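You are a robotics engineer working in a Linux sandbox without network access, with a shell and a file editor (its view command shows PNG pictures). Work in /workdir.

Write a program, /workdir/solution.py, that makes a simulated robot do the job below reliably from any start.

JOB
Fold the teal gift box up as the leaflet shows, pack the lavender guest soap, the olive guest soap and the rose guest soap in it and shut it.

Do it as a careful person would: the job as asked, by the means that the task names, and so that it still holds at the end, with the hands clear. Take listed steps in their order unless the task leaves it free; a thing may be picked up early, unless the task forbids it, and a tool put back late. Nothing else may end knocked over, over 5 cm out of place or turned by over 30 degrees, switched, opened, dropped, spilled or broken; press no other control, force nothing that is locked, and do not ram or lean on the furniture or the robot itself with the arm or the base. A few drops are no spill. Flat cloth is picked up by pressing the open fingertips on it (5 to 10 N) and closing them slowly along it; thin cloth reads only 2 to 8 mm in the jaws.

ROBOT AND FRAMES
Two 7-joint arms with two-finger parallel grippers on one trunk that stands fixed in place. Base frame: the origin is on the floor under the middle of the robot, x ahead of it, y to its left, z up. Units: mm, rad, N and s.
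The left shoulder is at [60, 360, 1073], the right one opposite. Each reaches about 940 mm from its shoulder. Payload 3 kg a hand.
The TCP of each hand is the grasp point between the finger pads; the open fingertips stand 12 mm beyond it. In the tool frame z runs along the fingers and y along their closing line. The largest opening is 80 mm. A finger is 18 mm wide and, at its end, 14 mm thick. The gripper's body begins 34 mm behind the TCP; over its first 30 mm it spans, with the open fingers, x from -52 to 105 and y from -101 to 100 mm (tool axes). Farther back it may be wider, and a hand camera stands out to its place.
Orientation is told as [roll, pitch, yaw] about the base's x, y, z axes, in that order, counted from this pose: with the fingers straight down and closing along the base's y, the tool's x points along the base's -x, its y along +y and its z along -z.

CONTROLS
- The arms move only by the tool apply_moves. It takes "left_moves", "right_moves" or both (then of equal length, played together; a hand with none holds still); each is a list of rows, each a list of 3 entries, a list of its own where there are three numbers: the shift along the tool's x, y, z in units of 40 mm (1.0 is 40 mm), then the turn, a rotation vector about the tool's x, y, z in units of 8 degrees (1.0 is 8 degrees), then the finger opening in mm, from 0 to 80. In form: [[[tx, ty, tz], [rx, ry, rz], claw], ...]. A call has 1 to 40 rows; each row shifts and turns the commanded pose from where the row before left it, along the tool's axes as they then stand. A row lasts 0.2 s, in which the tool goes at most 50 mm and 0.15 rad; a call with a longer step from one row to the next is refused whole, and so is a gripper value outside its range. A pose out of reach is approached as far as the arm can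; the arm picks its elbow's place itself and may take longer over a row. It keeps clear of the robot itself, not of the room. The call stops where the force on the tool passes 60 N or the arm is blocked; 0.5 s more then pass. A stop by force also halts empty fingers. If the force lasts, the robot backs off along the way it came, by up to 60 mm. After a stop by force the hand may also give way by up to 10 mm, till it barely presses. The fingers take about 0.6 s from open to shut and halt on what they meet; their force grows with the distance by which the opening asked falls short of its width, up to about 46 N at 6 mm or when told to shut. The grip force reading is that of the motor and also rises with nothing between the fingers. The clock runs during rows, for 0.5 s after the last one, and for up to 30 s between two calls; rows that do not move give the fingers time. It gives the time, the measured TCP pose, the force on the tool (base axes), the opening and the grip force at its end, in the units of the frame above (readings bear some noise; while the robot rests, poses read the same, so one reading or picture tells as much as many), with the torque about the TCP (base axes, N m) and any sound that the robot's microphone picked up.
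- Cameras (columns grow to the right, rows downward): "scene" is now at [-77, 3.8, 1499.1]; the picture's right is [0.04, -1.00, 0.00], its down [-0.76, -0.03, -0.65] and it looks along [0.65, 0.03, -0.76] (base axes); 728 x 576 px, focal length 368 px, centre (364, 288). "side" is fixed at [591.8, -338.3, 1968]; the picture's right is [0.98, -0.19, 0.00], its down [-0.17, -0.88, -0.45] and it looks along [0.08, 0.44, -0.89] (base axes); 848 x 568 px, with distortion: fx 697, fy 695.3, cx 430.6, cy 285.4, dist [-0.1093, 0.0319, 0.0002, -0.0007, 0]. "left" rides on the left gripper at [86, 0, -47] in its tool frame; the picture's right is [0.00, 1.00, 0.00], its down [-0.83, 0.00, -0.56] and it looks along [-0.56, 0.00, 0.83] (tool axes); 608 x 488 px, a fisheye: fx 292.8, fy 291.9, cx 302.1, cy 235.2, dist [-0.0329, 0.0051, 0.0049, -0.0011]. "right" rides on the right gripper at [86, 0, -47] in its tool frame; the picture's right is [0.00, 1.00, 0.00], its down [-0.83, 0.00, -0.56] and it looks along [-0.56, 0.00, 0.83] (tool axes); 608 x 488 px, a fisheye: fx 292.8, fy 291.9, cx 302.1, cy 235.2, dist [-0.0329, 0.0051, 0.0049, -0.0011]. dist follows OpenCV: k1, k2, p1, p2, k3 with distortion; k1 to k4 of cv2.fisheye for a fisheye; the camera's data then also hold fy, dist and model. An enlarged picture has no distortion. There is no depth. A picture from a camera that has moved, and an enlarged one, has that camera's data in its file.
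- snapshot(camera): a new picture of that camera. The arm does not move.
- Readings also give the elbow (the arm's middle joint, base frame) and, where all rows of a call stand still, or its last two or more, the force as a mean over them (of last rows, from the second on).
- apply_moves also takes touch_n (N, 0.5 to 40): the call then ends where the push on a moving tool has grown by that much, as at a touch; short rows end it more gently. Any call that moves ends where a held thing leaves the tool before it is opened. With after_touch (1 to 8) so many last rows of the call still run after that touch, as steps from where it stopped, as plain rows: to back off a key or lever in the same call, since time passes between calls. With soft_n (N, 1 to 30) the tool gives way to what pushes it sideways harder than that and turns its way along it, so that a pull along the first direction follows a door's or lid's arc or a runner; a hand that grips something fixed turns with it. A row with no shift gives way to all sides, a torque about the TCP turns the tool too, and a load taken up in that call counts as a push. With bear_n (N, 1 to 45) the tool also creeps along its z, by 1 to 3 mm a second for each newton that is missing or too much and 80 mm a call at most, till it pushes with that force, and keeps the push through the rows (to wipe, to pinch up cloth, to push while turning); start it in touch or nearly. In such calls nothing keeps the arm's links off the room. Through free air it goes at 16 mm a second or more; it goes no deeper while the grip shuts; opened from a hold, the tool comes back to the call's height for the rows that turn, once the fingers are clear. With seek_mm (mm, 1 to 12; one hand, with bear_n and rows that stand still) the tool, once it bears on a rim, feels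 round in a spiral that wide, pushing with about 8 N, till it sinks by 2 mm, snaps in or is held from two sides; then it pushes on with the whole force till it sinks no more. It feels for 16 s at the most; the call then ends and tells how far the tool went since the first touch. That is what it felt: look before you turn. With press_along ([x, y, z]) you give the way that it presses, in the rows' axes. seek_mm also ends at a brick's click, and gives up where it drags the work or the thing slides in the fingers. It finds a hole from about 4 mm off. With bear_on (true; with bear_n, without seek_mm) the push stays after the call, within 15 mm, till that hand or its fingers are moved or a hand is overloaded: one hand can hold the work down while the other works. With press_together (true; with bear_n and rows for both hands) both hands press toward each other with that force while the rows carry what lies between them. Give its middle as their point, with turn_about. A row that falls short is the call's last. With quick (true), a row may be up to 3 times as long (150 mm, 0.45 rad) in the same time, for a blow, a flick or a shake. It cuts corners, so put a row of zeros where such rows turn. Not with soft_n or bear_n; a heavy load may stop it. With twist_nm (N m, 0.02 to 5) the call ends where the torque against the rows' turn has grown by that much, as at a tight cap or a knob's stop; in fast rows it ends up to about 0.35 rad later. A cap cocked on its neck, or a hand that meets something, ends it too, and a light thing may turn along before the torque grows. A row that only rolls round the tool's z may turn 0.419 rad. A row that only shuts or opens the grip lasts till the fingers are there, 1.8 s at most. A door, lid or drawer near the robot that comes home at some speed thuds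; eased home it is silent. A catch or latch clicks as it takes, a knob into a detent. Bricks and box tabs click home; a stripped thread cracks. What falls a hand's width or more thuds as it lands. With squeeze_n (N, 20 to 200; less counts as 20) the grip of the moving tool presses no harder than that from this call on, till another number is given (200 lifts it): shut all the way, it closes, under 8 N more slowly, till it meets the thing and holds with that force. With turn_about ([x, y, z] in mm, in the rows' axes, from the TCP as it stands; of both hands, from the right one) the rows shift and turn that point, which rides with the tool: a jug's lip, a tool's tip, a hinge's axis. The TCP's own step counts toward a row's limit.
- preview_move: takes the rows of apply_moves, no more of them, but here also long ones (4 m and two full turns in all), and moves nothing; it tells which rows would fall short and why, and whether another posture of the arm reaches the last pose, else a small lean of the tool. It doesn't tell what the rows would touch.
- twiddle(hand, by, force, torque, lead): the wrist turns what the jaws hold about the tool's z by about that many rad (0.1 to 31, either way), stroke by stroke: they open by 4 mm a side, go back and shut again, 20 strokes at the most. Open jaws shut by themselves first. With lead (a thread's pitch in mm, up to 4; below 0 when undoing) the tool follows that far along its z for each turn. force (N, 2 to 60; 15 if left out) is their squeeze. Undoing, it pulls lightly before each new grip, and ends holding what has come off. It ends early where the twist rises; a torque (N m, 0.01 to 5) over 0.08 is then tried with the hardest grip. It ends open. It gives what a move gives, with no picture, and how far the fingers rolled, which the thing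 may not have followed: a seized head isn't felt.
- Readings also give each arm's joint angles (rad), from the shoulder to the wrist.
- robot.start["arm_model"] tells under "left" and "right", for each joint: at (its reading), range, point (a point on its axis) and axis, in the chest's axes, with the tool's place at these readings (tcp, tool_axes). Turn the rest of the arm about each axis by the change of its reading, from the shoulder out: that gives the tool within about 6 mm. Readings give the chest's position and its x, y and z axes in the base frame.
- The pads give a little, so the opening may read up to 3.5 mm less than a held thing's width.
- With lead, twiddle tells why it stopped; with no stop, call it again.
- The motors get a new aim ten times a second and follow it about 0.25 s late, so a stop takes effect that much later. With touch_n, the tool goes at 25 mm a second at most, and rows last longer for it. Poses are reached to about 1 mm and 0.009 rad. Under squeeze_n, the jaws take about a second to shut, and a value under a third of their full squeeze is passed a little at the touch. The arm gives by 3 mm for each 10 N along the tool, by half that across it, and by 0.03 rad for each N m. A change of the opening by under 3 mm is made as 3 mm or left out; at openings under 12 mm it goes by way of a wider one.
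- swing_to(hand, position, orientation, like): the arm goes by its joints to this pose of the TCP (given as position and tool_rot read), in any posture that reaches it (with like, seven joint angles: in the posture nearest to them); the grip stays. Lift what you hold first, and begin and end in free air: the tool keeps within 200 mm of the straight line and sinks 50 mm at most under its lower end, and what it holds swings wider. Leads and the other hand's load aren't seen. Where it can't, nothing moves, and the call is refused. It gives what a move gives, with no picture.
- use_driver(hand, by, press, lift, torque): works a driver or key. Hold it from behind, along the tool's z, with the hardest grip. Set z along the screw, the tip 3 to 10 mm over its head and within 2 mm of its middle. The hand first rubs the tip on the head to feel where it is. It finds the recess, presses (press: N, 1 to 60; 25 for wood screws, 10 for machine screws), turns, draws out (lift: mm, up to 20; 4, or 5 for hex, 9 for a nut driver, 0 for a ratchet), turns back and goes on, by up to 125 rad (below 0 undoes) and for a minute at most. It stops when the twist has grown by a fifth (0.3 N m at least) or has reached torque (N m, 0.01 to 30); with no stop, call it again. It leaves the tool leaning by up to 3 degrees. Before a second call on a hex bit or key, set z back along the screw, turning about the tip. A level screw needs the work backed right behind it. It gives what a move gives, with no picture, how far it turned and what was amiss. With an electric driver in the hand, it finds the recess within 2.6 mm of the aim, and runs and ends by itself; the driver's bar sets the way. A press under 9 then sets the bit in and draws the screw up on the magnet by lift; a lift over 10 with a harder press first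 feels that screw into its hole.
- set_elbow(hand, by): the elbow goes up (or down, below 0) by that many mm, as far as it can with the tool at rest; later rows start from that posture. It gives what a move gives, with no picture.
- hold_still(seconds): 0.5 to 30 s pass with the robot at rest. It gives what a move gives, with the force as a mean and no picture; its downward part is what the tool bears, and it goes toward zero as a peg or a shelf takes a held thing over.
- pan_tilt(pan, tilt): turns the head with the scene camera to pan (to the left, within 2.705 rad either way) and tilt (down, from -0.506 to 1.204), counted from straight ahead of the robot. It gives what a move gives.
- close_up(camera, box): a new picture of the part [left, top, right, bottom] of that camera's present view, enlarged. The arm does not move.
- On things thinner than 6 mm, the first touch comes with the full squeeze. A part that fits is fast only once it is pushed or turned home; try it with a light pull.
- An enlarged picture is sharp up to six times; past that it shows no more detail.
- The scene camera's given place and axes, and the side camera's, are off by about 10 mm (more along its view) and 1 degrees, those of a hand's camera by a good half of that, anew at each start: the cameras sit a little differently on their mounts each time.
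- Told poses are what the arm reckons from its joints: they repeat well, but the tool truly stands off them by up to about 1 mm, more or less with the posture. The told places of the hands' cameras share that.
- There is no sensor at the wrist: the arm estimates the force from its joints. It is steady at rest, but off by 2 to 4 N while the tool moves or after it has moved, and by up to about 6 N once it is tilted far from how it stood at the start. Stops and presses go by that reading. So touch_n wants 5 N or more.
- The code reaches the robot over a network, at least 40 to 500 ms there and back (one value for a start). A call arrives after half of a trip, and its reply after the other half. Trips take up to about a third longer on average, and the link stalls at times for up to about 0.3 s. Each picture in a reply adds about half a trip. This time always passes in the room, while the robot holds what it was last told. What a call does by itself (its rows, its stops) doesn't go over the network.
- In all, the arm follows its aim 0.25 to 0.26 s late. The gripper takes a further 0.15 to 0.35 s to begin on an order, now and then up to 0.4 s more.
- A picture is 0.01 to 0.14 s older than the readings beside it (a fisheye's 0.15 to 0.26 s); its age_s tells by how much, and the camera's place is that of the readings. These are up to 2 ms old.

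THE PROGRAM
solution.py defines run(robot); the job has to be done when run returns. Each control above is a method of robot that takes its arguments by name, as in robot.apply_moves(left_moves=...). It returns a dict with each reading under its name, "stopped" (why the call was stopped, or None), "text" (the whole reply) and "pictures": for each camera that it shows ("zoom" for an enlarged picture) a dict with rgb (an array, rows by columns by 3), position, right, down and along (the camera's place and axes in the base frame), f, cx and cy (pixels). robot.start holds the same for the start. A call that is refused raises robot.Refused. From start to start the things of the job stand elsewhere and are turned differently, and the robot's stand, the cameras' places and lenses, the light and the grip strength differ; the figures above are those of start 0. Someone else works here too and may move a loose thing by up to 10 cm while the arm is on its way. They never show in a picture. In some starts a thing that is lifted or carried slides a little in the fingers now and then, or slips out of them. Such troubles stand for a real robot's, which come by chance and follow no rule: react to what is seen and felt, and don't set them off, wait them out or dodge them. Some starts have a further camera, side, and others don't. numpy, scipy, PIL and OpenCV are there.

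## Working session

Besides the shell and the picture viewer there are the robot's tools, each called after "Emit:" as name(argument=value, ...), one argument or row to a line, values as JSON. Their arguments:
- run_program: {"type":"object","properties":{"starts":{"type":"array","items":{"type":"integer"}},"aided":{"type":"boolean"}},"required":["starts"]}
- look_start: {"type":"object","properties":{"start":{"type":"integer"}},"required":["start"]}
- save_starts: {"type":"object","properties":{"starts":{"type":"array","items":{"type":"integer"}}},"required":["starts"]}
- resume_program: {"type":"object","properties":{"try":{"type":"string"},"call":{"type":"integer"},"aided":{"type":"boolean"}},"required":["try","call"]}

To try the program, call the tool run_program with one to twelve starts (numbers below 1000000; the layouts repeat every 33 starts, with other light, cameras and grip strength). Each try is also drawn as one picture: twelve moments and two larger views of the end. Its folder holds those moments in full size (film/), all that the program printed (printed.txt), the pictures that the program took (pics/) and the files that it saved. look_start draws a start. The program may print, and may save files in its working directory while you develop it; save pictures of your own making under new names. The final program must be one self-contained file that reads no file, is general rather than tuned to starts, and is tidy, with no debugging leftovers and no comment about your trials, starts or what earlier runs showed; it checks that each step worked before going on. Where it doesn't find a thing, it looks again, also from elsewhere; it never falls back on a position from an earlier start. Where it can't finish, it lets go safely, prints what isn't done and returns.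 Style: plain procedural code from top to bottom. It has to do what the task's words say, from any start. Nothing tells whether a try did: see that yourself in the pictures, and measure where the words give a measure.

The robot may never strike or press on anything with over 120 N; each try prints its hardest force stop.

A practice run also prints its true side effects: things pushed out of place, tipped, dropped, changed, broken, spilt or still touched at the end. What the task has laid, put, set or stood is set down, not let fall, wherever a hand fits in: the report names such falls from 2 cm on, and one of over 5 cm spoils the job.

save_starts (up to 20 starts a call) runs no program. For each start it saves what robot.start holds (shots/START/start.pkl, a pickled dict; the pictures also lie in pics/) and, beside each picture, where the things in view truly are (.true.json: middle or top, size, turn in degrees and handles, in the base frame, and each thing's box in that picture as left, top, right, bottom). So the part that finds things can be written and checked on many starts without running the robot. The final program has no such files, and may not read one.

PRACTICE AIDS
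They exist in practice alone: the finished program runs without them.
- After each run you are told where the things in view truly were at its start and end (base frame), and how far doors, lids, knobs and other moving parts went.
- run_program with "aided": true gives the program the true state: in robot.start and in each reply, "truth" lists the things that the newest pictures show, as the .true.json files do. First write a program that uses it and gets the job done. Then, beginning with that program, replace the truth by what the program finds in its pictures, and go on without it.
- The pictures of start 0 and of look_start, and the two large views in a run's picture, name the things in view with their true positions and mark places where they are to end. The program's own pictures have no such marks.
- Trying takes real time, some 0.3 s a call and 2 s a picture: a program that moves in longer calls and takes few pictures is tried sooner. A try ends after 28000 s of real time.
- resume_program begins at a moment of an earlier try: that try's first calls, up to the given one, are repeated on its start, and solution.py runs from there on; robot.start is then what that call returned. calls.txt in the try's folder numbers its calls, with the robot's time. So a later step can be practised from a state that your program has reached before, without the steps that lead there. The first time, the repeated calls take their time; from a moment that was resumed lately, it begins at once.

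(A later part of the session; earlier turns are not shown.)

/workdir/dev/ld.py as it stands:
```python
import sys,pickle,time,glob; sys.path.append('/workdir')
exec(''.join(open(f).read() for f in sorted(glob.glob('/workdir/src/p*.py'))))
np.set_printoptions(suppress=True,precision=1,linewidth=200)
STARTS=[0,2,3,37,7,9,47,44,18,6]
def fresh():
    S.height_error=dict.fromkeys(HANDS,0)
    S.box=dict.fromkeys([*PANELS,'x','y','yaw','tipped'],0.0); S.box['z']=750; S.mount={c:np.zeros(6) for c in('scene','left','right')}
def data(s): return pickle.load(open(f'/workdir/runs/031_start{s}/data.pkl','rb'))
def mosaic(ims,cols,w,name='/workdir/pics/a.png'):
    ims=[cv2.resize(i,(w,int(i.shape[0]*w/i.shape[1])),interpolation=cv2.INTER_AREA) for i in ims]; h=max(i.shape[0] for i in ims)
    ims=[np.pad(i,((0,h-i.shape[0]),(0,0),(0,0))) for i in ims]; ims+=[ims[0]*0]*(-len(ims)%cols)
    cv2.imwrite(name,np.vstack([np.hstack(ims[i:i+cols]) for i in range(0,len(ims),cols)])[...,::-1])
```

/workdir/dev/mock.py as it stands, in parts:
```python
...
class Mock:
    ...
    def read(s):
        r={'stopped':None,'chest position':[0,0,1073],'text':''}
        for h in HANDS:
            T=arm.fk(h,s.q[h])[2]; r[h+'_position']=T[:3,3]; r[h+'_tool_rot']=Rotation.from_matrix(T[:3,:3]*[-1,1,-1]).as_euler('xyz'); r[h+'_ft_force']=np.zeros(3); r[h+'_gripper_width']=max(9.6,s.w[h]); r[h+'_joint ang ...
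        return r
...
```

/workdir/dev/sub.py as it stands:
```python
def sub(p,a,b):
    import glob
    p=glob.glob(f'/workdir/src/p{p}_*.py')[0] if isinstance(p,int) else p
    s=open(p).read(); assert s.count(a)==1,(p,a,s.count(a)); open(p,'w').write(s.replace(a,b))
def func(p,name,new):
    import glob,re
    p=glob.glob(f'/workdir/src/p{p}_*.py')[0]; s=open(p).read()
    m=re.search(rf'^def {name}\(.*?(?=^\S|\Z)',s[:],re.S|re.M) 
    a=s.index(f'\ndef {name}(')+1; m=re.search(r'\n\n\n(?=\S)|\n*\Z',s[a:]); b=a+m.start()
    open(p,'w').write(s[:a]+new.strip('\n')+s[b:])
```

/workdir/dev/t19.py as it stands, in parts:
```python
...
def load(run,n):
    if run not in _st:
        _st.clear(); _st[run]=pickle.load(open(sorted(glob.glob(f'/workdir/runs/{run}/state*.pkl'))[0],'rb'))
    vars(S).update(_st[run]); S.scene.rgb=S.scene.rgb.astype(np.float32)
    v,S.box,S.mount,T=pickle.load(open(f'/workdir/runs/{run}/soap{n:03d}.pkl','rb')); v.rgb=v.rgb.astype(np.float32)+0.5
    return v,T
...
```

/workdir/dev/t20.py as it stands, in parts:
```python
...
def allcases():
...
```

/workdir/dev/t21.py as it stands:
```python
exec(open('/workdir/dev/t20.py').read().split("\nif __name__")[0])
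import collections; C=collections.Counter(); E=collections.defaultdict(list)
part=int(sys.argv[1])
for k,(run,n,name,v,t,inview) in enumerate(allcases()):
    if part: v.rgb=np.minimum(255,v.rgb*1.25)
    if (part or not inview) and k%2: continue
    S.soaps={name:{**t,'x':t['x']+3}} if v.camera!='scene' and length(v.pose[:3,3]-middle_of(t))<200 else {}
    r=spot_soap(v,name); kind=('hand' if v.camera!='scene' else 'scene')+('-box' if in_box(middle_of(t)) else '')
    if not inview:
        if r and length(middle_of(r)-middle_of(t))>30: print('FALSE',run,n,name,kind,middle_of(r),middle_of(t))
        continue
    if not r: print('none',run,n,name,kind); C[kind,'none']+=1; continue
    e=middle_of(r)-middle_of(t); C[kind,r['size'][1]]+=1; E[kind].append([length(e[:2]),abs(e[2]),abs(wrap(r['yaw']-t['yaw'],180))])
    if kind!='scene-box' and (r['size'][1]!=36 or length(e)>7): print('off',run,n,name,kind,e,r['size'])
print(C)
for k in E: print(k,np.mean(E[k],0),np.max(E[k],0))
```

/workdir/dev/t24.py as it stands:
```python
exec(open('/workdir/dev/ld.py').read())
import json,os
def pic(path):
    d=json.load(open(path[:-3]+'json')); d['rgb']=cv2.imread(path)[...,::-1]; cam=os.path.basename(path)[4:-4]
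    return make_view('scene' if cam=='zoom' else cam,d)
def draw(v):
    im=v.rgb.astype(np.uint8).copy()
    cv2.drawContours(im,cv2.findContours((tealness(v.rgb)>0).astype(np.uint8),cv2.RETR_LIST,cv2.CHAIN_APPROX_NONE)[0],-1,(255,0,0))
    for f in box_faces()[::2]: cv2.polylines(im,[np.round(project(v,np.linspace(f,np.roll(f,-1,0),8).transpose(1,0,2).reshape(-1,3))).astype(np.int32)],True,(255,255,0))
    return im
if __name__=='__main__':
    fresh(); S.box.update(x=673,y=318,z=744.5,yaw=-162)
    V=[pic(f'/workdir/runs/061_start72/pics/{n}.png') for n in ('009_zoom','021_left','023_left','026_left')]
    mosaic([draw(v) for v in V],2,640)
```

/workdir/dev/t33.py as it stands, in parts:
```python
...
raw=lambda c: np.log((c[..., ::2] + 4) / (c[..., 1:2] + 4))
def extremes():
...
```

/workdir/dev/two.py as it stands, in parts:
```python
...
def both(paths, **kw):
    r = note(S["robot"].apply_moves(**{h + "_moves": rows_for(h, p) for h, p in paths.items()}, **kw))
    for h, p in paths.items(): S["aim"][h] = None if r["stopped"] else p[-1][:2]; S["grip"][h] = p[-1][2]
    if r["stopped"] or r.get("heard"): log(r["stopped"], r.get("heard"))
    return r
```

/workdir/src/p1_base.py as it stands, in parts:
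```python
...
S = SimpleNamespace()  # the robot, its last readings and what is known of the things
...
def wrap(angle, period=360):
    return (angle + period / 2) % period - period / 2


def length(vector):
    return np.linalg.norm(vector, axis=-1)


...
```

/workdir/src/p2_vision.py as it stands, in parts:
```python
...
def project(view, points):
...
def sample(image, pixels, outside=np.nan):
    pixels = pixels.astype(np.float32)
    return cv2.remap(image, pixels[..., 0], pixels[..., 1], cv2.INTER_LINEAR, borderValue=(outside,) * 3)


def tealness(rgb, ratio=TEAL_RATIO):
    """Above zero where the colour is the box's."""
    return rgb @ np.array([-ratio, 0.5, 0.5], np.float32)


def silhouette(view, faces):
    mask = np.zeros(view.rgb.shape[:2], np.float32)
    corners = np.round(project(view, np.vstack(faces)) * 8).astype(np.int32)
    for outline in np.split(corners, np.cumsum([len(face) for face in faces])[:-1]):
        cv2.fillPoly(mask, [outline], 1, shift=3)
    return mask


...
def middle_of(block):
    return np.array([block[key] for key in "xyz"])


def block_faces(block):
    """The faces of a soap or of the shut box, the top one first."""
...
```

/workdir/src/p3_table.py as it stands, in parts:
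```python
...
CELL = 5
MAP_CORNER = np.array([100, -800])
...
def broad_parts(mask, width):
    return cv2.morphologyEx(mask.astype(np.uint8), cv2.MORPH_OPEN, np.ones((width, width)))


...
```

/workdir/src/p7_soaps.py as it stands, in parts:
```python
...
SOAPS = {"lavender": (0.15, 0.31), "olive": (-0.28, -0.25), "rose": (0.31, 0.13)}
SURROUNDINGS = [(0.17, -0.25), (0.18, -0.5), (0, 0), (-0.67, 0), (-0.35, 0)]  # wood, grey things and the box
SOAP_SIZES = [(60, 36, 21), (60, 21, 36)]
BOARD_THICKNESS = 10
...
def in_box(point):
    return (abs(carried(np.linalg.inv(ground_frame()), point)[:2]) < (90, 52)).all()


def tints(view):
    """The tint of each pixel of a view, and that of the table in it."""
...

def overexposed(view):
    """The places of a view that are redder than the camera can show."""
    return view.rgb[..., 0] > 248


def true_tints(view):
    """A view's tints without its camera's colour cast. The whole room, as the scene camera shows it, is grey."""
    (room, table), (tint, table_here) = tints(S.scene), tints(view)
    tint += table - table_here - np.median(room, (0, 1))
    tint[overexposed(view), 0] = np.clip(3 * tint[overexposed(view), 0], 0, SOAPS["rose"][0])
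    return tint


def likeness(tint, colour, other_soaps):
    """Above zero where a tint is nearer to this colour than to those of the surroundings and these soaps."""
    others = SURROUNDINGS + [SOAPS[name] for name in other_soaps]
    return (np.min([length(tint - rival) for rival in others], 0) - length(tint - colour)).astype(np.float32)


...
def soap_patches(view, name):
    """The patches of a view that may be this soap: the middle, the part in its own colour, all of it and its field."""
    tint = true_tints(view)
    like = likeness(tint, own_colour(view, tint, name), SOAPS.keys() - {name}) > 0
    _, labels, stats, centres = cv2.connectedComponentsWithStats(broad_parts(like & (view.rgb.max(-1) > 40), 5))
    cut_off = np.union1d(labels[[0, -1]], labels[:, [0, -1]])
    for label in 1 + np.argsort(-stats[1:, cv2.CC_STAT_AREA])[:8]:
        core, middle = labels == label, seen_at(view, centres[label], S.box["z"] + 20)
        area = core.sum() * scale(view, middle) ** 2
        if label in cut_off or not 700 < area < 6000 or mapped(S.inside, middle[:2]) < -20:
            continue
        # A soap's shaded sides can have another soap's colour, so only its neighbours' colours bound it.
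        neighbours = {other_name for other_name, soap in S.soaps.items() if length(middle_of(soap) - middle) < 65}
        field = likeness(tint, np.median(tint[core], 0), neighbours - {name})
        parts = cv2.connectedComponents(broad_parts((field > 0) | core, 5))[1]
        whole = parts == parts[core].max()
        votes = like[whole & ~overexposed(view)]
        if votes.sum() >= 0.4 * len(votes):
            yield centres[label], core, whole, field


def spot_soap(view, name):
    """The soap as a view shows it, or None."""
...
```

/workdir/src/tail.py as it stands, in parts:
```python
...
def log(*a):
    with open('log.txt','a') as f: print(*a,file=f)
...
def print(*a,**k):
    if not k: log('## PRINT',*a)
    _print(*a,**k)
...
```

```bash
cd /workdir && cat src/p2_vision.py src/p8_run.py
```

```text
# ---------------------------------------------------------------- seeing

TEAL_RATIO = 1.42  # the box's green and blue are over this many times its red


def make_view(camera, picture):
    pose = frame(picture["position"])
    pose[:3, :3] = np.column_stack([picture["right"], picture["down"], picture["along"]])
    rgb = cv2.GaussianBlur(picture["rgb"].astype(np.float32), (0, 0), 0.8)
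    return SimpleNamespace(camera=camera, pose=pose, rgb=rgb, fisheye=picture.get("dist"),
                           focal=np.array([picture["f"], picture.get("fy", picture["f"])]),
                           centre=np.array([picture["cx"], picture["cy"]]) - 0.5)


def snapshot(camera):
    return make_view(camera, S.robot.snapshot(camera=camera)["pictures"][camera])


def close_up(points, margin):
    """An enlarged view from the scene camera round these points."""
    pixels = project(S.scene, points)
    margin = margin / scale(S.scene, points).mean()
    size = S.scene.rgb.shape[1::-1]
    box = np.clip([pixels.min(0) - margin, pixels.max(0) + margin], 0, size).astype(int)
    return make_view("scene", S.robot.close_up(camera="scene", box=box.ravel().tolist())["pictures"]["zoom"])


def camera_pose(view):
    mount = S.mount[view.camera]
    return view.pose @ frame(mount[:3], mount[3:])


def project(view, points):
    local = carried(np.linalg.inv(camera_pose(view)), points)
    across, depth = local[..., :2], local[..., 2:]
    if view.fisheye is None:
        return view.centre + view.focal * across / np.maximum(depth, 1)
    radius = length(across)[..., None] + 1e-9
    angle = np.arctan2(radius, depth)
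    return view.centre + view.focal * across / radius * angle * np.polyval([*view.fisheye[::-1], 1], angle ** 2)


def seen_at(view, pixel, z):
    """The point at this height that a pixel shows."""
    across = (pixel - view.centre) / view.focal
    if view.fisheye is not None:
        angles = np.linspace(0, 1.5, 100)
        angle = np.interp(length(across), angles * np.polyval([*view.fisheye[::-1], 1], angles ** 2), angles)
        across = across * np.tan(angle) / (length(across) + 1e-9)
    eye = camera_pose(view)
    ray = eye[:3, :3] @ [*across, 1]
    return eye[:3, 3] + ray * (eye[2, 3] - z) / max(-ray[2], 0.05)


def scale(view, points):
    """The mm that a pixel spans at these points."""
    return length(points - view.pose[:3, 3]) / view.focal[0]


def sample(image, pixels, outside=np.nan):
    pixels = pixels.astype(np.float32)
    return cv2.remap(image, pixels[..., 0], pixels[..., 1], cv2.INTER_LINEAR, borderValue=(outside,) * 3)


def tealness(rgb, ratio=TEAL_RATIO):
    """Above zero where the colour is the box's."""
    return rgb @ np.array([-ratio, 0.5, 0.5], np.float32)


def silhouette(view, faces):
    mask = np.zeros(view.rgb.shape[:2], np.float32)
    corners = np.round(project(view, np.vstack(faces)) * 8).astype(np.int32)
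    for outline in np.split(corners, np.cumsum([len(face) for face in faces])[:-1]):
        cv2.fillPoly(mask, [outline], 1, shift=3)
    return mask


def in_sight(view, faces):
    """Whether a face, or each of several, is turned to the camera."""
    normals = np.cross(faces, np.roll(faces, -1, -2)).sum(-2)
    return (normals * (view.pose[:3, 3] - faces[..., 0, :])).sum(-1) > 0


def rim_faces(top, bottom):
    """The faces that join a top face to a bottom face."""
    return np.stack([np.roll(bottom[::-1], 1, 0), bottom[::-1], top, np.roll(top, 1, 0)], 1)


def middle_of(block):
    return np.array([block[key] for key in "xyz"])


def block_faces(block):
    """The faces of a soap or of the shut box, the top one first."""
    pose = frame(middle_of(block), block["yaw"] * UP)
    half = np.array(block["size"]) / 2 - 0.7  # its edges are rounded
    ring = np.array([(1, -1, 0), (1, 1, 0), (-1, 1, 0), (-1, -1, 0)])
    top, bottom = carried(pose, (ring + UP) * half), carried(pose, (ring[::-1] - UP) * half)
    return [top, bottom, *rim_faces(top, bottom)]


def match_outline(view, field, shape, reach):
    """Pairs points on a shape's outline with the nearest places where the field falls through zero.

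    Gives a function that tells how far each pair is apart, and the share of the outline that was found.
    """
    faces = shape()
    corners = np.vstack(faces)
    blends, first = [], 0
    for face in faces:
        if in_sight(view, face):
            for k in range(len(face)):
                a, b = first + k, first + (k + 1) % len(face)
                count = int(length(corners[a] - corners[b]) / 4)
                blends += [(a, b, (j + 0.5) / count) for j in range(count)]
        first += len(face)
    a, b, part = (np.array(column) for column in zip(*blends))
    points = corners[a] + (corners[b] - corners[a]) * part[:, None]
    pixels, size = project(view, points), scale(view, points)
    along = project(view, points + (corners[b] - corners[a]) / 100) - pixels
    outward = along[:, ::-1] * [-1, 1] / length(along)[:, None]

    def across(image, offsets):
        return sample(image, pixels[:, None] + (outward / size[:, None])[:, None] * offsets[:, None])

    on_outline = across(silhouette(view, faces), np.array([2.5, 6.0])).max(1) < 0.5
    if shape is box_faces:  # the card's cut edges are brown, and hide the outline where they lie before it
        rims = np.vstack([rim_faces(*pair) for pair in zip(faces[::2], faces[1::2])])
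        on_outline &= across(silhouette(view, rims[in_sight(view, rims)]), np.array([-1.0, -3.0])).max(1) < 0.5
    offsets = np.linspace(-reach, reach, 41)
    profile = across(field, offsets)
    falls = (profile[:, :-1] > 0) & (profile[:, 1:] <= 0)
    found = np.flatnonzero(on_outline & falls.any(1))
    if len(found) == 0:
        return lambda: np.zeros(0), 0.0
    nearest = np.where(falls, abs(offsets[:-1]), np.inf).argmin(1)[found]
    # The edge itself lies at the middle of the field's fall.
    nearby = np.linspace(-4, 4, 17) * size[found, None] + offsets[nearest, None]
    profile = sample(field, pixels[found, None] + (outward / size[:, None])[found, None] * nearby[..., None], 0)
    fall = np.maximum(-np.diff(profile), 1e-3) ** 2
    seen = (fall * (nearby[:, 1:] + nearby[:, :-1]) / 2).sum(1) / fall.sum(1)

    def misses():
        now = np.vstack(shape())
        moved = project(view, now[a] + (now[b] - now[a]) * part[:, None]) - pixels
        return ((moved * outward).sum(1) * size)[found] - seen

    return misses, len(found) / max(1, on_outline.sum())


def adjust(unknowns, measures, tolerance):
    """Changes the unknowns, each (holder, key, spread), till the measures are least, heeding no outliers."""
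    guess = np.array([holder[key] for holder, key, _ in unknowns], float)
    stiffness = np.array([spread ** -2.0 for _, _, spread in unknowns])

    def misses(values):
        for (holder, key, _), value in zip(unknowns, values):
            holder[key] = value
        return np.concatenate([measure() for measure in measures])

    values = guess
    miss = misses(values)
    slopes = np.array([(misses(values + nudge) - miss) / 0.05 for nudge in 0.05 * np.eye(len(guess))])
    for _ in range(4):
        weighted = slopes / (1 + (miss / tolerance) ** 2)
        values = values - np.linalg.solve(weighted @ slopes.T + np.diag(stiffness),
                                          weighted @ miss + stiffness * (values - guess))
        miss = misses(values)


def fit(view, field, shape, unknowns, reach):
    """Fits a shape to a view, and gives the share of its outline that then agrees with the picture."""
    for width in np.geomspace(reach, 3, 7):
        adjust(unknowns, [match_outline(view, field, shape, width)[0]], width / 3)
    return match_outline(view, field, shape, 2.5)[1]


def best_of(trials):
    return max(trials, key=lambda trial: trial[0])


def place_unknowns(thing):
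    return [(thing, "x", 50), (thing, "y", 50), (thing, "yaw", 20)]


def overlap(view, faces, patch):
    mask = silhouette(view, faces) > 0
    return (mask & patch).sum() / max(1, (mask | patch).sum())


def search_box(view, know_height):
    """Lays the box, as it is folded now, on the teal patch of a view that is most like it."""
    teal = cv2.morphologyEx((tealness(view.rgb) > 0).astype(np.uint8), cv2.MORPH_CLOSE, np.ones((3, 3)))
    cv2.fillPoly(teal, cv2.findContours(teal, cv2.RETR_EXTERNAL, cv2.CHAIN_APPROX_SIMPLE)[0], 1)
    _, labels, stats, centres = cv2.connectedComponentsWithStats(teal)
    before, eye = dict(S.box), view.pose[2, 3]
    best = (0, before)
    for label in 1 + np.argsort(-stats[1:, cv2.CC_STAT_AREA])[:3]:
        if length(seen_at(view, centres[label], before["z"])[:2]) > 1200:
            continue
        for yaw in range(-180, 180, 8):
            S.box.update(zip("xy", seen_at(view, centres[label], before["z"])), z=before["z"], yaw=yaw)
            for _ in range(3):
                drawn = cv2.moments(silhouette(view, box_faces()), True)
                if drawn["m00"] == 0:
                    break
                middle = seen_at(view, np.array([drawn["m10"], drawn["m01"]]) / drawn["m00"], S.box["z"])
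                if not know_height:
                    too_large = np.sqrt(drawn["m00"] / stats[label, cv2.CC_STAT_AREA])
                    S.box["z"] = eye - np.clip((eye - S.box["z"]) * too_large, 450, 1100)
                for key, change in zip("xy", seen_at(view, centres[label], S.box["z"]) - middle):
                    S.box[key] += change
            best = best_of([best, (overlap(view, box_faces(), labels == label), dict(S.box))])
    S.box.update(best[1] if best[0] > 0.7 else before)
    return best[0] > 0.7




# ---------------------------------------------------------------- the job

def let_go():
    """Opens the hands where they are and draws them back."""
    for hand in sorted(HANDS, key=lambda hand: length(S.read[hand + "_ft_force"])):
        S.aim[hand] = tool(hand)
        width = S.read[hand + "_gripper_width"]
        if width > S.opening[hand] + 30:
            move(hand, shifted(hand, -where(hand)[2] * UP), step=4, touch_n=8)
        if width > S.opening[hand] + 2:
            grip(hand, min(80, width + 20))
        if where(hand)[2] < 170:
            move(hand, (tool(hand) @ frame((0, 0, -45)), S.opening[hand]), step=10)
            grip(hand, 80)
            rise(hand, 120)


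def attempt(step, *arguments):
    """Does a step, and where that fails lets go, looks at the box again and starts the step anew."""
    for tries_left in (3, 2, 1, 0):
        try:
            if tries_left < 3 and step is not survey:
                look()
            return step(*arguments)
        except (Stuck, S.robot.Refused) as trouble:
            print(f"{step.__name__}: {trouble}")
            let_go()
            if tries_left == 0:
                raise


def run(robot):
    S.robot, S.read, S.arm_model = robot, robot.start, robot.start["arm_model"]
    S.clicks, S.unchecked, S.soaps, S.settled = 0, {}, {}, set()
    S.opening, S.height_error = dict.fromkeys(HANDS, 80), dict.fromkeys(HANDS, 0)
    S.aim = {hand: tool(hand) for hand in HANDS}
    S.box = dict.fromkeys([*PANELS, "x", "y", "yaw", "tipped"], 0.0)
    S.box["z"] = min(tool(hand)[2, 3] for hand in HANDS) - 240
    steps = [("finding the flat box", survey), ("finding the soaps", map_soaps),
             ("bringing the box within reach", place_blank)]
    steps += [(f"folding the {hand} side", fold_side, hand) for hand in HANDS]
    steps += [(f"folding the {hand} ears", fold_ears, hand) for hand in HANDS]
    steps += [("rolling the front wall", roll_front), ("turning the box", bring_tray, FOR_LID),
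              ("folding the back wall", fold_back_wall), ("laying the lid on the table", bring_tray, FOR_WINGS)]
    steps += [("folding a wing", fold_wing, hand) for hand in HANDS]
    steps += [("folding the flap", fold_flap), ("standing the box on its floor", bring_tray, FOR_LID),
              ("firming the tabs", firm_tabs)]
    steps += [(f"packing the {name} soap", pack_soap, name) for name in SOAPS]
    steps += [("checking that all soaps are in", check_soaps), ("shutting the lid", shut_lid)]
    for number, (_, *step) in enumerate(steps):
        try:
            attempt(*step)
        except (Stuck, robot.Refused):
            print("Not done:", ", ".join(words for words, *_ in steps[number:]))
            return
    print("The box is folded, packed and shut.")
```

```bash
cd /workdir && cat dev/t19.py | head -30; ls runs | tail -60 | tr '\n' ' '; cat > dev/t34.py <<'E'
exec(open('/workdir/dev/t33.py').read().split("\nif __name")[0])
ext=extremes
exec(open('/workdir/dev/t20.py').read().split("\nif __name__")[0])
np.set_printoptions(precision=2)
def table(view):
    bare = MAP_CORNER + CELL * np.argwhere((S.inside > 30) & (S.room > 60))[::5, ::-1]
    c = sample(view.rgb, project(view, np.insert(bare.astype(float), 2, S.box["z"], -1))[None], 0)[0]
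    return c,(c.min(-1)>30)&(tealness(c)<0)&(c.max(-1)<248)
R=[]
def add(run,name,v,t):
    m=cv2.erode(silhouette(v,block_faces(t)[:1]),np.ones((5,5)))>0
    if m.sum()<50: return
    c=np.median(v.rgb[m],0); (a,sa),(b,sb)=table(v),table(S.scene); both=sa&sb
    R.append(dict(run=run,name=name,cam=v.camera,c=c,t=raw(c),room=np.median(raw(S.scene.rgb),(0,1)),dt=np.median(raw(a[both])-raw(b[both]),0) if both.any() else np.zeros(2),n=both.sum(),box=in_box(middle_of(t)),tab=np.median(raw(a[sa]),0),all=np.median(raw(v.rgb),(0,1))))
for s,truth,V in ext():
    for tag,v in V:
        for n in SOAPS:
            p=project(v,np.vstack(block_faces(truth[n])))
            if (p>0).all() and (p<v.rgb.shape[1::-1]).all() and tag in('tile','high',n): add(s,n,v,truth[n]); R[-1]['tag']=tag
for run,n,name,v,t,inview in allcases():
    if inview: add(run,name,v,t)
pickle.dump(R,open('/tmp/tints.pkl','wb')); print(len(R))
E
time python dev/t34.py
```

```text
exec(open('/workdir/dev/ld.py').read())
import re,os
def cases(run):
    n=None
    for l in open(f'/workdir/runs/{run}/log.txt'):
        m=re.match(r'(\d+) t',l)
        if m: n=int(m[1])
        m=re.match(r'## soap (\w+) (\w+) (.*)',l)
        if m: yield n,m[1],m[2],m[3]
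_st={}
def load(run,n):
    if run not in _st:
        _st.clear(); _st[run]=pickle.load(open(sorted(glob.glob(f'/workdir/runs/{run}/state*.pkl'))[0],'rb'))
    vars(S).update(_st[run]); S.scene.rgb=S.scene.rgb.astype(np.float32)
    v,S.box,S.mount,T=pickle.load(open(f'/workdir/runs/{run}/soap{n:03d}.pkl','rb')); v.rgb=v.rgb.astype(np.float32)+0.5
    return v,T
def show(v,name,r):
    im=v.rgb.astype(np.uint8).copy(); m=(likeness(true_tints(v),SOAPS[name],SOAPS.keys()-{name})>0)&(v.rgb.max(-1)>40)
    cv2.drawContours(im,cv2.findContours(broad_parts(m,5),cv2.RETR_LIST,cv2.CHAIN_APPROX_NONE)[0],-1,(255,255,0))
    if r:
        for f in soap_faces(r): cv2.polylines(im,[np.round(project(v,f)).astype(np.int32)],True,(255,0,0))
    return im
if __name__=='__main__':
    ims=[]
    for run,sel in (('060_start66',lambda k,c:k in(1,2,3,16,17)),('060_start67',lambda k,c:c[2]=='right' and c[1]=='lavender' or k in(12,16)),('060_start74',lambda k,c:k in(0,3,6,7)),('060_start75',lambda k,c:k==4)):
        for k,c in enumerate(cases(run)):
            if sel(k,c):
                v,T=load(run,c[0]); r=spot_soap(v,c[1]); print(run,c,r and np.round(soap_middle(r))); im=show(v,c[1],r); cv2.putText(im,f'{run[-2:]} {c[1]}',(10,40),0,1.2,(255,255,255),2); ims.append(im)
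    mosaic(ims[:12],4,420)
056_start10 057_start10 058_start10 058_start12 058_start13 058_start14 058_start5 058_start6 059_start13 059_start15 059_start16 059_start18 059_start19 059_start43 059_start45 059_start47 060_start66 060_start67 060_start68 060_start69 060_start70 060_start73 060_start74 060_start75 061_start106 061_start107 061_start108 061_start71 061_start72 061_start76 061_start77 061_start78 061_start83 062_start109 062_start72 062_start79 062_start80 062_start81 062_start82 062_start84 062_start85 063_start85 064_start20 064_start21 064_start22 064_start23 064_start24 065_start20 071_start20 071_start344 071_start346 071_start368 071_start375 071_start377 071_start397 071_start404 071_start409 071_start433 071_start443 071_start450 494
real	0m14.340s
user	0m9.975s
sys	0m0.606s
```

```bash
cd /workdir && cat > dev/t35.py <<'E'
import pickle,numpy as np
np.set_printoptions(precision=2,suppress=True,linewidth=200)
R=pickle.load(open('/tmp/tints.pkl','rb'))
H=[r for r in R if r['cam']!='scene' and not r['box'] and not(r['run']==433 and r.get('tag') in('olive','rose'))]
print(len(H),len({r['run'] for r in H}))
for a in (0,.5,1):
  for b in (0,.3,.5,.7,1):
    o=[]
    T={n:np.array([r['t']-a*r['room']-b*r['dt'] for r in H if r['name']==n]) for n in('lavender','rose','olive')}
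    for n in T: o+=[T[n].mean(0),T[n].std(0),round(np.linalg.norm(T[n]-T[n].mean(0),axis=1).max(),2)]
    print(a,b,*o,'sep',np.diff(T['lavender']).min().round(2),np.diff(T['rose']).max().round(2))
E
python dev/t35.py; ls runs/061_start72 runs/061_start72/pics runs/062_start72/pics | tr '\n' ' '; cat runs/061_start72/printed.txt
```

```text
164 36
0 0 [0.18 0.3 ] [0.06 0.08] 0.35 [0.31 0.11] [0.11 0.08] 0.32 [-0.24 -0.27] [0.06 0.07] 0.17 sep -0.05 0.0
0 0.3 [0.19 0.29] [0.06 0.07] 0.34 [0.31 0.1 ] [0.1  0.06] 0.32 [-0.24 -0.28] [0.05 0.06] 0.15 sep -0.03 -0.05
0 0.5 [0.19 0.28] [0.06 0.06] 0.34 [0.32 0.09] [0.1  0.06] 0.33 [-0.24 -0.29] [0.05 0.05] 0.16 sep -0.03 -0.04
0 0.7 [0.19 0.28] [0.07 0.06] 0.34 [0.32 0.08] [0.1  0.06] 0.33 [-0.24 -0.3 ] [0.06 0.05] 0.17 sep -0.07 -0.03
0 1 [0.19 0.27] [0.09 0.07] 0.34 [0.33 0.07] [0.11 0.07] 0.33 [-0.23 -0.3 ] [0.07 0.07] 0.2 sep -0.14 -0.01
0.5 0 [0.16 0.32] [0.06 0.08] 0.34 [0.29 0.12] [0.1  0.08] 0.34 [-0.26 -0.26] [0.06 0.06] 0.18 sep -0.0 0.0
0.5 0.3 [0.17 0.31] [0.05 0.06] 0.33 [0.29 0.11] [0.1  0.06] 0.34 [-0.26 -0.27] [0.05 0.05] 0.14 sep 0.02 -0.04
0.5 0.5 [0.17 0.3 ] [0.04 0.06] 0.33 [0.3 0.1] [0.09 0.06] 0.34 [-0.26 -0.27] [0.04 0.04] 0.12 sep 0.03 -0.07
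0.5 0.7 [0.17 0.29] [0.05 0.06] 0.32 [0.31 0.09] [0.09 0.06] 0.35 [-0.25 -0.28] [0.04 0.04] 0.12 sep 0.04 -0.07
0.5 1 [0.17 0.28] [0.06 0.07] 0.32 [0.31 0.08] [0.09 0.07] 0.35 [-0.25 -0.29] [0.04 0.06] 0.16 sep -0.03 -0.05
1 0 [0.14 0.33] [0.07 0.09] 0.32 [0.27 0.13] [0.11 0.08] 0.36 [-0.28 -0.24] [0.08 0.07] 0.2 sep -0.01 0.01
1 0.3 [0.15 0.32] [0.05 0.07] 0.32 [0.28 0.12] [0.1  0.07] 0.36 [-0.28 -0.25] [0.06 0.05] 0.16 sep 0.02 -0.04
1 0.5 [0.15 0.31] [0.04 0.06] 0.31 [0.28 0.11] [0.09 0.06] 0.36 [-0.27 -0.26] [0.05 0.04] 0.15 sep 0.03 -0.07
1 0.7 [0.15 0.31] [0.04 0.06] 0.31 [0.29 0.1 ] [0.09 0.07] 0.37 [-0.27 -0.26] [0.04 0.04] 0.13 sep 0.05 -0.05
1 1 [0.16 0.3 ] [0.04 0.07] 0.31 [0.29 0.09] [0.09 0.07] 0.37 [-0.27 -0.27] [0.04 0.05] 0.17 sep 0.03 -0.02
runs/061_start72: calls.txt film film.png log.txt pics printed.txt solution.py text.txt  runs/061_start72/pics: 000_left.json 000_left.png 000_right.json 000_right.png 000_scene.json 000_scene.png 000_side.json 000_side.png 008_scene.json 008_scene.png 009_zoom.json 009_zoom.png 021_left.json 021_left.png 023_left.json 023_left.png 026_left.json 026_left.png 034_scene.json 034_scene.png 035_zoom.json 035_zoom.png 047_left.json 047_left.png 049_left.json 049_left.png 052_left.json 052_left.png 060_scene.json 060_scene.png 061_zoom.json 061_zoom.png 073_left.json 073_left.png 075_left.json 075_left.png 078_left.json 078_left.png 086_scene.json 086_scene.png 087_zoom.json 087_zoom.png 098_left.json 098_left.png 100_left.json 100_left.png 103_left.json 103_left.png  runs/062_start72/pics: 000_left.json 000_left.png 000_right.json 000_right.png 000_scene.json 000_scene.png 000_side.json 000_side.png 008_scene.json 008_scene.png 009_zoom.json 009_zoom.png 021_left.json 021_left.png 023_left.json 023_left.png 026_left.json 026_left.png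 030_zoom.json 030_zoom.png 031_zoom.json 031_zoom.png 032_zoom.json 032_zoom.png 033_zoom.json 033_zoom.png 034_zoom.json 034_zoom.png 035_zoom.json 035_zoom.png 036_zoom.json 036_zoom.png 037_zoom.json 037_zoom.png 038_zoom.json 038_zoom.png 039_zoom.json 039_zoom.png 040_zoom.json 040_zoom.png 041_zoom.json 041_zoom.png 042_zoom.json 042_zoom.png 043_zoom.json 043_zoom.png 044_zoom.json 044_zoom.png 045_zoom.json 045_zoom.png 046_zoom.json 046_zoom.png 048_zoom.json 048_zoom.png 049_zoom.json 049_zoom.png 050_zoom.json 050_zoom.png 051_zoom.json 051_zoom.png 052_zoom.json 052_zoom.png 067_zoom.json 067_zoom.png 081_zoom.json 081_zoom.png 095_zoom.json 095_zoom.png 109_zoom.json 109_zoom.png 122_zoom.json 122_zoom.png 135_zoom.json 135_zoom.png 148_zoom.json 148_zoom.png 161_zoom.json 161_zoom.png 173_zoom.json 173_zoom.png 186_zoom.json 186_zoom.png 198_zoom.json 198_zoom.png 210_zoom.json 210_zoom.png 222_zoom.json 222_zoom.png 234_zoom.json 234_zoom.png 246_zoom.json 246_zoom.png 258_zoom.json 258_zoom.png 263_left.json 263_left.png 266_zoom.json 266_zoom.png 270_right.json 270_right.png 295_zoom.json 295_zoom.png 322_zoom.json 322_zoom.png 356_zoom.json 356_zoom.png 391_zoom.json 391_zoom.png 434_zoom.json 434_zoom.png 446_zoom.json 446_zoom.png 461_zoom.json 461_zoom.png 474_zoom.json 474_zoom.png 501_zoom.json 501_zoom.png 528_zoom.json 528_zoom.png 554_zoom.json 554_zoom.png 566_zoom.json 566_zoom.png 577_zoom.json 577_zoom.png 578_zoom.json 578_zoom.png 579_zoom.json 579_zoom.png 580_zoom.json 580_zoom.png 584_right.json 584_right.png 601_zoom.json 601_zoom.png 602_zoom.json 602_zoom.png 604_zoom.json 604_zoom.png 605_zoom.json 605_zoom.png 606_zoom.json 606_zoom.png 610_right.json 610_right.png 621_zoom.json 621_zoom.png 622_zoom.json 622_zoom.png 623_zoom.json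 623_zoom.png 627_right.json 627_right.png 645_zoom.json 645_zoom.png 646_zoom.json 646_zoom.png 647_zoom.json 647_zoom.png 648_zoom.json 648_zoom.png 652_right.json 652_right.png 669_zoom.json 669_zoom.png 670_zoom.json 670_zoom.png 671_zoom.json 671_zoom.png 672_zoom.json 672_zoom.png 673_zoom.json 673_zoom.png 674_zoom.json 674_zoom.png 702_zoom.json 702_zoom.png 713_zoom.json 713_zoom.png 714_zoom.json 714_zoom.png 724_zoom.json 724_zoom.png survey: the views of the flat box do not agree
survey: the views of the flat box do not agree
survey: the views of the flat box do not agree
survey: the views of the flat box do not agree
Not done: finding the flat box, finding the soaps, bringing the box within reach, folding the left side, folding the right side, folding the left ears, folding the right ears, rolling the front wall, turning the box, folding the back wall, laying the lid on the table, folding a wing, folding a wing, folding the flap, standing the box on its floor, firming the tabs, packing the lavender soap, packing the olive soap, packing the rose soap, checking that all soaps are in, shutting the lid
```

```bash
cd /workdir && cat >> dev/t35.py <<'E'
SO={"lavender": (0.15, 0.31), "olive": (-0.28, -0.25), "rose": (0.31, 0.13)}
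for r in R:
    if r['run']==433 and r.get('tag') in('olive','rose'): continue
    t=r['t']-r['room']-(.5*r['dt'] if r['cam']!='scene' else 0); d=np.linalg.norm(t-SO[r['name']])
    if d>0.11: print(r['run'],r['name'],r['cam'],r.get('tag'),r['box'],t,r['c'].round(),r['dt'],r['n'],round(d,2))
E
python dev/t35.py | tail -n +17
```

```text
20 rose scene tile False [0.09 0.1 ] [255. 232. 254.] [-0.01 -0.  ] 65 0.23
20 rose scene tile False [0.09 0.1 ] [255. 232. 254.] [-0. -0.] 33 0.23
20 rose scene tile False [0.09 0.1 ] [255. 232. 254.] [-0.01  0.  ] 87 0.23
20 rose scene tile False [0.09 0.1 ] [255. 232. 254.] [-0.01  0.  ] 81 0.23
344 olive right olive False [-0.16 -0.25] [131. 141. 106.] [0.14 0.11] 1976 0.12
346 lavender right high False [-0.05  0.07] [1. 1. 1.] [ 0.06 -0.04] 1004 0.31
346 rose right high False [0.16 0.09] [254. 206. 209.] [ 0.06 -0.04] 1004 0.16
368 olive right olive False [-0.4  -0.24] [66. 87. 60.] [-0.1  0. ] 1458 0.12
368 olive right high False [-0.42 -0.24] [ 94. 126.  87.] [-0.1 -0. ] 2374 0.14
375 rose scene tile False [0.19 0.11] [254. 207. 221.] [ 0.03 -0.01] 143 0.12
375 rose scene tile False [0.19 0.11] [254. 207. 221.] [ 0.03 -0.02] 86 0.12
375 rose scene tile False [0.19 0.11] [254. 207. 221.] [ 0.01 -0.  ] 196 0.12
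375 rose scene tile False [0.19 0.11] [254. 207. 221.] [ 0.01 -0.  ] 165 0.12
397 lavender right lavender False [0.18 0.45] [116.  91. 127.] [-0.05 -0.07] 1193 0.15
397 rose right rose False [0.41 0.21] [126.  78.  86.] [-0.05 -0.03] 1831 0.12
397 lavender right high False [0.16 0.43] [74. 59. 80.] [-0.05 -0.09] 2800 0.12
404 rose scene tile False [0.15 0.07] [255. 240. 254.] [-0.    0.01] 1155 0.17
404 rose scene tile False [0.15 0.08] [255. 239. 254.] [-0.    0.01] 923 0.17
404 lavender scene tile False [0.14 0.18] [227. 216. 255.] [-0.    0.01] 977 0.13
404 rose scene tile False [0.15 0.08] [255. 239. 254.] [-0.    0.01] 977 0.17
055_start5 rose right None False [0.27 0.02] [190. 150. 140.] [-0.17 -0.11] 1013 0.12
058_start5 rose right None False [0.27 0.02] [194. 152. 142.] [-0.17 -0.11] 1004 0.12
058_start5 rose right None False [0.27 0.02] [222. 176. 164.] [-0.17 -0.11] 984 0.11
059_start19 rose left None False [0.29 0.01] [218. 160. 162.] [-0.01 -0.1 ] 930 0.13
060_start66 rose scene None False [0.2  0.14] [254. 184. 188.] [-0.    0.01] 821 0.11
060_start66 rose scene None False [0.2  0.14] [254. 184. 188.] [-0.01  0.01] 1541 0.11
061_start76 rose scene None False [0.1  0.11] [254. 218. 254.] [-0.    0.01] 350 0.21
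061_start76 rose right None False [0.17 0.09] [254. 208. 248.] [-0.05  0.1 ] 1934 0.14
061_start76 rose right None False [0.2 0.1] [252. 202. 242.] [-0.05  0.09] 1420 0.12
061_start76 rose scene None False [0.1  0.11] [254. 220. 254.] [-0.    0.01] 632 0.21
061_start76 rose scene None False [0.1  0.11] [254. 218. 254.] [-0.    0.01] 355 0.21
061_start76 rose right None False [-0.02 -0.09] [2. 2. 2.] [-0.05  0.1 ] 895 0.4
061_start76 rose right None False [0.19 0.1 ] [240. 194. 236.] [-0.05  0.11] 1488 0.13
061_start76 rose scene None False [0.1  0.11] [254. 218. 254.] [-0.    0.01] 556 0.21
061_start76 rose scene None False [0.1  0.11] [254. 218. 254.] [-0.    0.01] 357 0.21
061_start76 rose right None False [-0.02 -0.09] [2. 2. 2.] [-0.05  0.1 ] 903 0.4
061_start76 rose right None False [0.13 0.05] [254. 218. 254.] [-0.05  0.11] 1455 0.2
061_start76 rose right None False [0.16 0.09] [238. 196. 236.] [-0.05  0.1 ] 1317 0.15
061_start76 rose scene None False [0.1  0.11] [254. 220. 254.] [-0.    0.01] 551 0.21
061_start76 rose scene None False [0.1  0.11] [254. 218. 254.] [-0.    0.01] 356 0.21
061_start76 rose right None False [-0.02 -0.09] [2. 2. 2.] [-0.05  0.1 ] 892 0.4
061_start76 rose right None False [0.18 0.1 ] [250. 204. 246.] [-0.05  0.11] 1491 0.13
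061_start77 rose scene None False [0.16 0.16] [254. 210. 234.] [ 0. -0.] 1684 0.16
061_start77 rose scene None False [0.16 0.16] [254. 210. 234.] [ 0. -0.] 1331 0.16
061_start77 rose right None False [0.18 0.04] [186. 158. 158.] [-0.12  0.01] 3031 0.15
061_start77 rose scene None False [0.16 0.16] [254. 210. 234.] [ 0. -0.] 1532 0.16
061_start77 rose scene None False [0.16 0.16] [254. 210. 234.] [ 0. -0.] 1467 0.16
061_start77 rose scene None False [0.16 0.16] [254. 210. 234.] [ 0. -0.] 1277 0.16
061_start77 rose scene None False [0.16 0.16] [254. 210. 234.] [ 0. -0.] 1573 0.16
061_start77 rose scene None False [0.16 0.16] [254. 210. 234.] [ 0. -0.] 1489 0.16
061_start77 rose scene None False [0.16 0.16] [254. 210. 234.] [ 0. -0.] 1278 0.16
061_start77 rose scene None False [0.16 0.16] [254. 210. 234.] [ 0. -0.] 1573 0.16
061_start77 rose scene None False [0.16 0.16] [254. 210. 234.] [ 0. -0.] 1488 0.16
061_start77 rose scene None False [0.16 0.16] [254. 210. 234.] [ 0. -0.] 1278 0.16
061_start77 rose scene None False [0.16 0.16] [254. 210. 234.] [ 0. -0.] 1591 0.16
061_start77 rose scene None False [0.16 0.16] [254. 210. 234.] [ 0. -0.] 1507 0.16
061_start77 rose scene None False [0.16 0.16] [254. 210. 234.] [ 0. -0.] 1278 0.16
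```

```bash
cd /workdir && python - <<'E'
exec(open('dev/sub.py').read())
func(7,'tints','''
def tint_of(rgb):
    return np.log((rgb[..., ::2] + 4) / (rgb[..., 1:2] + 4))


def colour_cast(view):
    """The tint in which a view shows grey. The whole room, as the scene camera shows it, is taken to be grey.

    The table tells how another camera differs from that one. Half of what it tells is put down to its gloss.
    """
    bare = MAP_CORNER + CELL * np.argwhere((S.inside > 30) & (S.room > 60))[::5, ::-1]
    bare = np.insert(bare.astype(float), 2, S.box["z"], -1)
    table = np.vstack([sample(each.rgb, project(each, bare)[None], 0) for each in (view, S.scene)])
    clear = ((table.min(-1) > 30) & (table.max(-1) < OVEREXPOSED) & (tealness(table) < 0)).all(0)
    differs = np.median(np.subtract(*tint_of(table[:, clear])), 0) if clear.any() else 0
    return np.median(tint_of(S.scene.rgb), (0, 1)) + differs / 2
''')
func(7,'overexposed','''
def true_tints(view):
    """A view's tints without its colour cast. Where the red is overexposed, a thing is redder than it is shown."""
    tint, glaring = tint_of(view.rgb) - colour_cast(view), view.rgb[..., 0] > OVEREXPOSED
    tint[glaring, 0] = np.clip(3 * tint_of(view.rgb[glaring])[:, 0], 0, SOAPS["rose"][0])
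    return tint
''')
s=open('src/p7_soaps.py').read()
a=s.index('def true_tints(view):\n    """A view\'s tints without its camera'); b=s.index('def likeness')
s=s[:a]+s[b:]
s=s.replace("like[whole & ~overexposed(view)]","like[whole & (view.rgb[..., 0] < OVEREXPOSED)]")
s=s.replace("SOAP_SIZES = [","OVEREXPOSED = 248\nSOAP_SIZES = [")
open('src/p7_soaps.py','w').write(s)
E
grep -n "tints(\|overexposed" src/p*.py src/tail.py
cat > dev/t36.py <<'E'
exec(open('/workdir/dev/t33.py').read().split("\nif __name")[0])
import collections; C=collections.Counter(); E=collections.defaultdict(list)
gain=float(sys.argv[1]); ims=[]
for s,truth,V in extremes():
    S.scene.rgb=np.minimum(255,S.scene.rgb*gain); seen=collections.Counter()
    for tag,v in V:
        if s==433 and tag in('olive','rose'): continue
        v.rgb=np.minimum(255,v.rgb*gain)
        for n in SOAPS:
            t=truth[n]; p=project(v,np.vstack(block_faces(t))); inview=(p>3).all() and (p+3<v.rgb.shape[1::-1]).all() and np.median(v.rgb[silhouette(v,block_faces(t))>0])>20
            if tag in SOAPS and tag!=n: continue
            seen[tag,n,inview]+=1
            if inview and seen[tag,n,inview]>2: continue
            S.soaps={m:{**truth[m],'x':truth[m]['x']+3} for m in SOAPS} if tag in SOAPS or seen[tag,n,inview]==2 else {}
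            r=spot_soap(v,n); kind=tag if tag not in SOAPS else 'near'
            bad=None
            if r and length(middle_of(r)-middle_of(t))>30: bad='FALSE'
            elif inview and not r: bad='none'
            elif inview:
                e=middle_of(r)-middle_of(t); E[kind].append([length(e[:2]),abs(e[2]),abs(wrap(r['yaw']-t['yaw'],180))])
                if r['size'][1]!=36 or length(e)>8: bad=f'off {e} {r["size"]}'
            if bad:
                print(bad,s,tag,n,bool(S.soaps))
                im=v.rgb.astype(np.uint8).copy(); m=(likeness(true_tints(v),SOAPS[n],SOAPS.keys()-{n})>0)&(v.rgb.max(-1)>40)
                cv2.drawContours(im,cv2.findContours(broad_parts(m,5),cv2.RETR_LIST,cv2.CHAIN_APPROX_NONE)[0],-1,(255,255,0))
                if r:
                    for f in block_faces(r): cv2.polylines(im,[np.round(project(v,f)).astype(np.int32)],True,(255,0,0))
                cv2.putText(im,f'{s} {tag} {n} {bad[:5]}',(10,40),0,1.1,(0,0,255),2); ims.append(im)
for k in E: print(k,len(E[k]),np.mean(E[k],0),np.max(E[k],0))
if ims: mosaic(ims[:20],4,420,f'/workdir/pics/a{sys.argv[1]}.png')
E
nproc; (python dev/t36.py 1 > /tmp/o1 2>&1 & python dev/t36.py 1.12 > /tmp/o2 2>&1 & python dev/t21.py 0 > /tmp/o3 2>&1 & python dev/t21.py 1 >/tmp/o4 2>&1; wait); tail -n 40 /tmp/o[1-4]
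```

```text
src/p7_soaps.py:33:def true_tints(view):
src/p7_soaps.py:34:    """A view's tints without its colour cast. Where the red is overexposed, a thing is redder than it is shown."""
src/p7_soaps.py:57:    tint = true_tints(view)
2
==> /tmp/o1 <==
FALSE 20 high rose False
off [ 8.9 -5.5 -8.3] (60, 36, 21) 20 box olive False
off [ 6.7 -2.6 -4.2] (60, 36, 21) 20 box rose False
off [ 6.6  1.7 -7.4] (60, 36, 21) 20 high olive False
off [ 3.6 -7.9 -8. ] (60, 36, 21) 344 box olive False
off [ 2.8  3.  -7. ] (60, 36, 21) 344 high olive False
off [-5.3  2.8  7.5] (60, 21, 36) 346 tile olive False
off [-5.3  2.8  7.5] (60, 21, 36) 346 tile olive True
off [-8.1 -7.4 -7.2] (60, 36, 21) 346 high olive False
off [-20.9 -13.2 -15.4] (60, 36, 21) 346 high rose False
none 346 box lavender False
off [ 7.2  0.2 -5.3] (60, 36, 21) 346 high lavender False
off [ 6.7  2.2 -8.3] (60, 36, 21) 346 high olive True
off [-12.3  -1.6 -10. ] (60, 36, 21) 368 high lavender False
off [-6.7 -2.9 -8.7] (60, 36, 21) 368 high rose False
off [ 4.  -5.4 -6.5] (60, 36, 21) 368 box rose False
off [ 6.   0.8 -5.7] (60, 36, 21) 368 high rose True
off [ 6.7  2.5 -7.8] (60, 36, 21) 375 high olive False
off [ 7.3  0.5 -6. ] (60, 36, 21) 397 high rose False
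off [ 5.9  2.2 -7.7] (60, 36, 21) 404 high olive False
off [ 7.8 -6.6 -7.2] (60, 36, 21) 409 box lavender False
off [ 6.6  4.7 -8.3] (60, 36, 21) 409 high rose False
FALSE 433 high rose False
off [13.1 -5.9 -7.6] (60, 36, 21) 433 box lavender False
off [12.2 -8.3 -8.4] (60, 36, 21) 433 box olive False
off [ 5.6 -5.3 -4.9] (60, 36, 21) 433 box rose False
off [ 6.1 -3.5 -6.9] (60, 36, 21) 450 box olive False
off [ 6.1  4.  -8. ] (60, 36, 21) 450 high olive False
off [ 5.5  6.1 -7.4] (60, 36, 21) 450 high rose False
tile 71 [1.7 0.2 0.7] [6.  7.5 2. ]
box 19 [5.9 4.3 0.3] [14.7  8.4  0.7]
near 34 [2.2 1.5 0.2] [3.9 5.4 0.7]
high 40 [4.7 4.1 0.5] [24.7 15.4  1.4]

==> /tmp/o2 <==
off [ 6.3  1.6 -6.9] (60, 36, 21) 20 high olive False
off [ 3.6 -7.9 -8.1] (60, 36, 21) 344 box olive False
off [ 3.1  3.  -7.4] (60, 36, 21) 344 high olive False
off [-5.3  2.8  7.5] (60, 21, 36) 346 tile olive False
off [-5.3  2.8  7.5] (60, 21, 36) 346 tile olive True
none 346 high lavender False
off [-7.7 -6.7 -7. ] (60, 36, 21) 346 high olive False
FALSE 346 high rose False
none 346 box lavender False
FALSE 346 box rose False
none 346 high lavender True
off [  9.    3.  -11.6] (60, 36, 21) 346 high olive True
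off [-12.3  -1.6 -10. ] (60, 36, 21) 368 high lavender False
off [-6.7 -2.9 -8.6] (60, 36, 21) 368 high rose False
off [ 4.  -5.4 -6.5] (60, 36, 21) 368 box rose False
off [ 6.   0.8 -5.7] (60, 36, 21) 368 high rose True
off [ 6.2  2.3 -7. ] (60, 36, 21) 375 high olive False
off [ 7.3  0.5 -6. ] (60, 36, 21) 397 high rose False
none 404 tile olive False
none 404 tile rose False
none 404 tile rose True
none 404 tile lavender False
none 404 high lavender False
off [ 7.4  2.6 -9.6] (60, 36, 21) 404 high olive False
FALSE 404 high rose False
FALSE 409 high rose False
off [ 7.6 -6.4 -7. ] (60, 36, 21) 409 box lavender False
off [ 6.3  4.5 -7.8] (60, 36, 21) 409 high rose False
FALSE 433 tile rose False
FALSE 433 high rose False
off [13.  -5.9 -7.5] (60, 36, 21) 433 box lavender False
off [12.3 -8.3 -8.5] (60, 36, 21) 433 box olive False
off [ 5.4 -5.1 -4.7] (60, 36, 21) 433 box rose False
off [ 6.1 -3.5 -6.9] (60, 36, 21) 450 box olive False
off [ 6.1  4.  -8. ] (60, 36, 21) 450 high olive False
off [ 5.5  6.1 -7.4] (60, 36, 21) 450 high rose False
tile 63 [1.8 0.2 0.7] [6.  7.5 2.1]
box 19 [5.7 4.  0.3] [14.8  8.5  0.7]
near 34 [2.2 1.5 0.2] [3.9 5.6 0.7]
high 36 [4.2 4.  0.4] [12.4 11.6  1.2]

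==> /tmp/o3 <==
none 055_start11 471 olive scene-box
off 059_start16 526 olive scene [-4.7  3.2  7. ] (60, 21, 36)
off 059_start16 549 rose scene [-4.7  2.9  7. ] (60, 21, 36)
off 061_start76 57 rose hand [ 6.8  3.9 -0.3] (60, 36, 21)
none 061_start76 491 rose hand
none 061_start76 541 rose hand
none 061_start76 595 rose hand
off 061_start77 65 rose hand [ 1.6 -2.8 -9.3] (60, 36, 21)
FALSE 061_start77 606 rose hand [ 975.2 1076.1  707.9] [781   9 758]
Counter({('scene', 36): 138, ('hand', 36): 86, ('scene-box', 36): 46, ('scene-box', 21): 18, ('hand', 'none'): 3, ('scene', 21): 2, ('scene-box', 'none'): 1})
scene [1.5 0.7 0.7] [5.6 7.  3.1]
hand [1.8 1.6 0.4] [7.8 9.3 3.6]
scene-box [2.8 2.4 0.5] [12.   7.9  2.9]

==> /tmp/o4 <==
none 055_start11 471 olive scene-box
off 059_start16 526 olive scene [-4.6  3.2  7. ] (60, 21, 36)
none 060_start66 398 lavender hand
none 061_start76 28 lavender scene
none 061_start76 57 rose hand
none 061_start76 471 rose scene
none 061_start76 493 rose hand
none 061_start76 501 lavender hand
none 061_start76 522 rose scene
none 061_start76 541 rose hand
none 061_start76 545 rose hand
none 061_start76 576 rose scene
none 061_start76 595 rose hand
off 061_start77 65 rose hand [  7.9   1.7 -14.1] (60, 36, 21)
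none 061_start77 498 rose scene
none 061_start77 500 rose scene
none 061_start77 523 lavender scene
none 061_start77 546 rose scene
none 061_start77 548 rose scene
none 061_start77 587 rose scene
none 061_start77 589 rose scene
none 061_start77 635 rose scene
none 061_start77 637 rose scene
Counter({('scene', 36): 54, ('hand', 36): 41, ('scene-box', 36): 25, ('scene', 'none'): 13, ('scene-box', 21): 9, ('hand', 'none'): 7, ('scene-box', 'none'): 1, ('scene', 21): 1})
scene [1.6 0.7 0.7] [5.6 7.  2.5]
hand [1.7 1.9 0.4] [ 8.1 14.1  1. ]
scene-box [2.3 2.2 0.7] [11.3  7.6  4. ]
```

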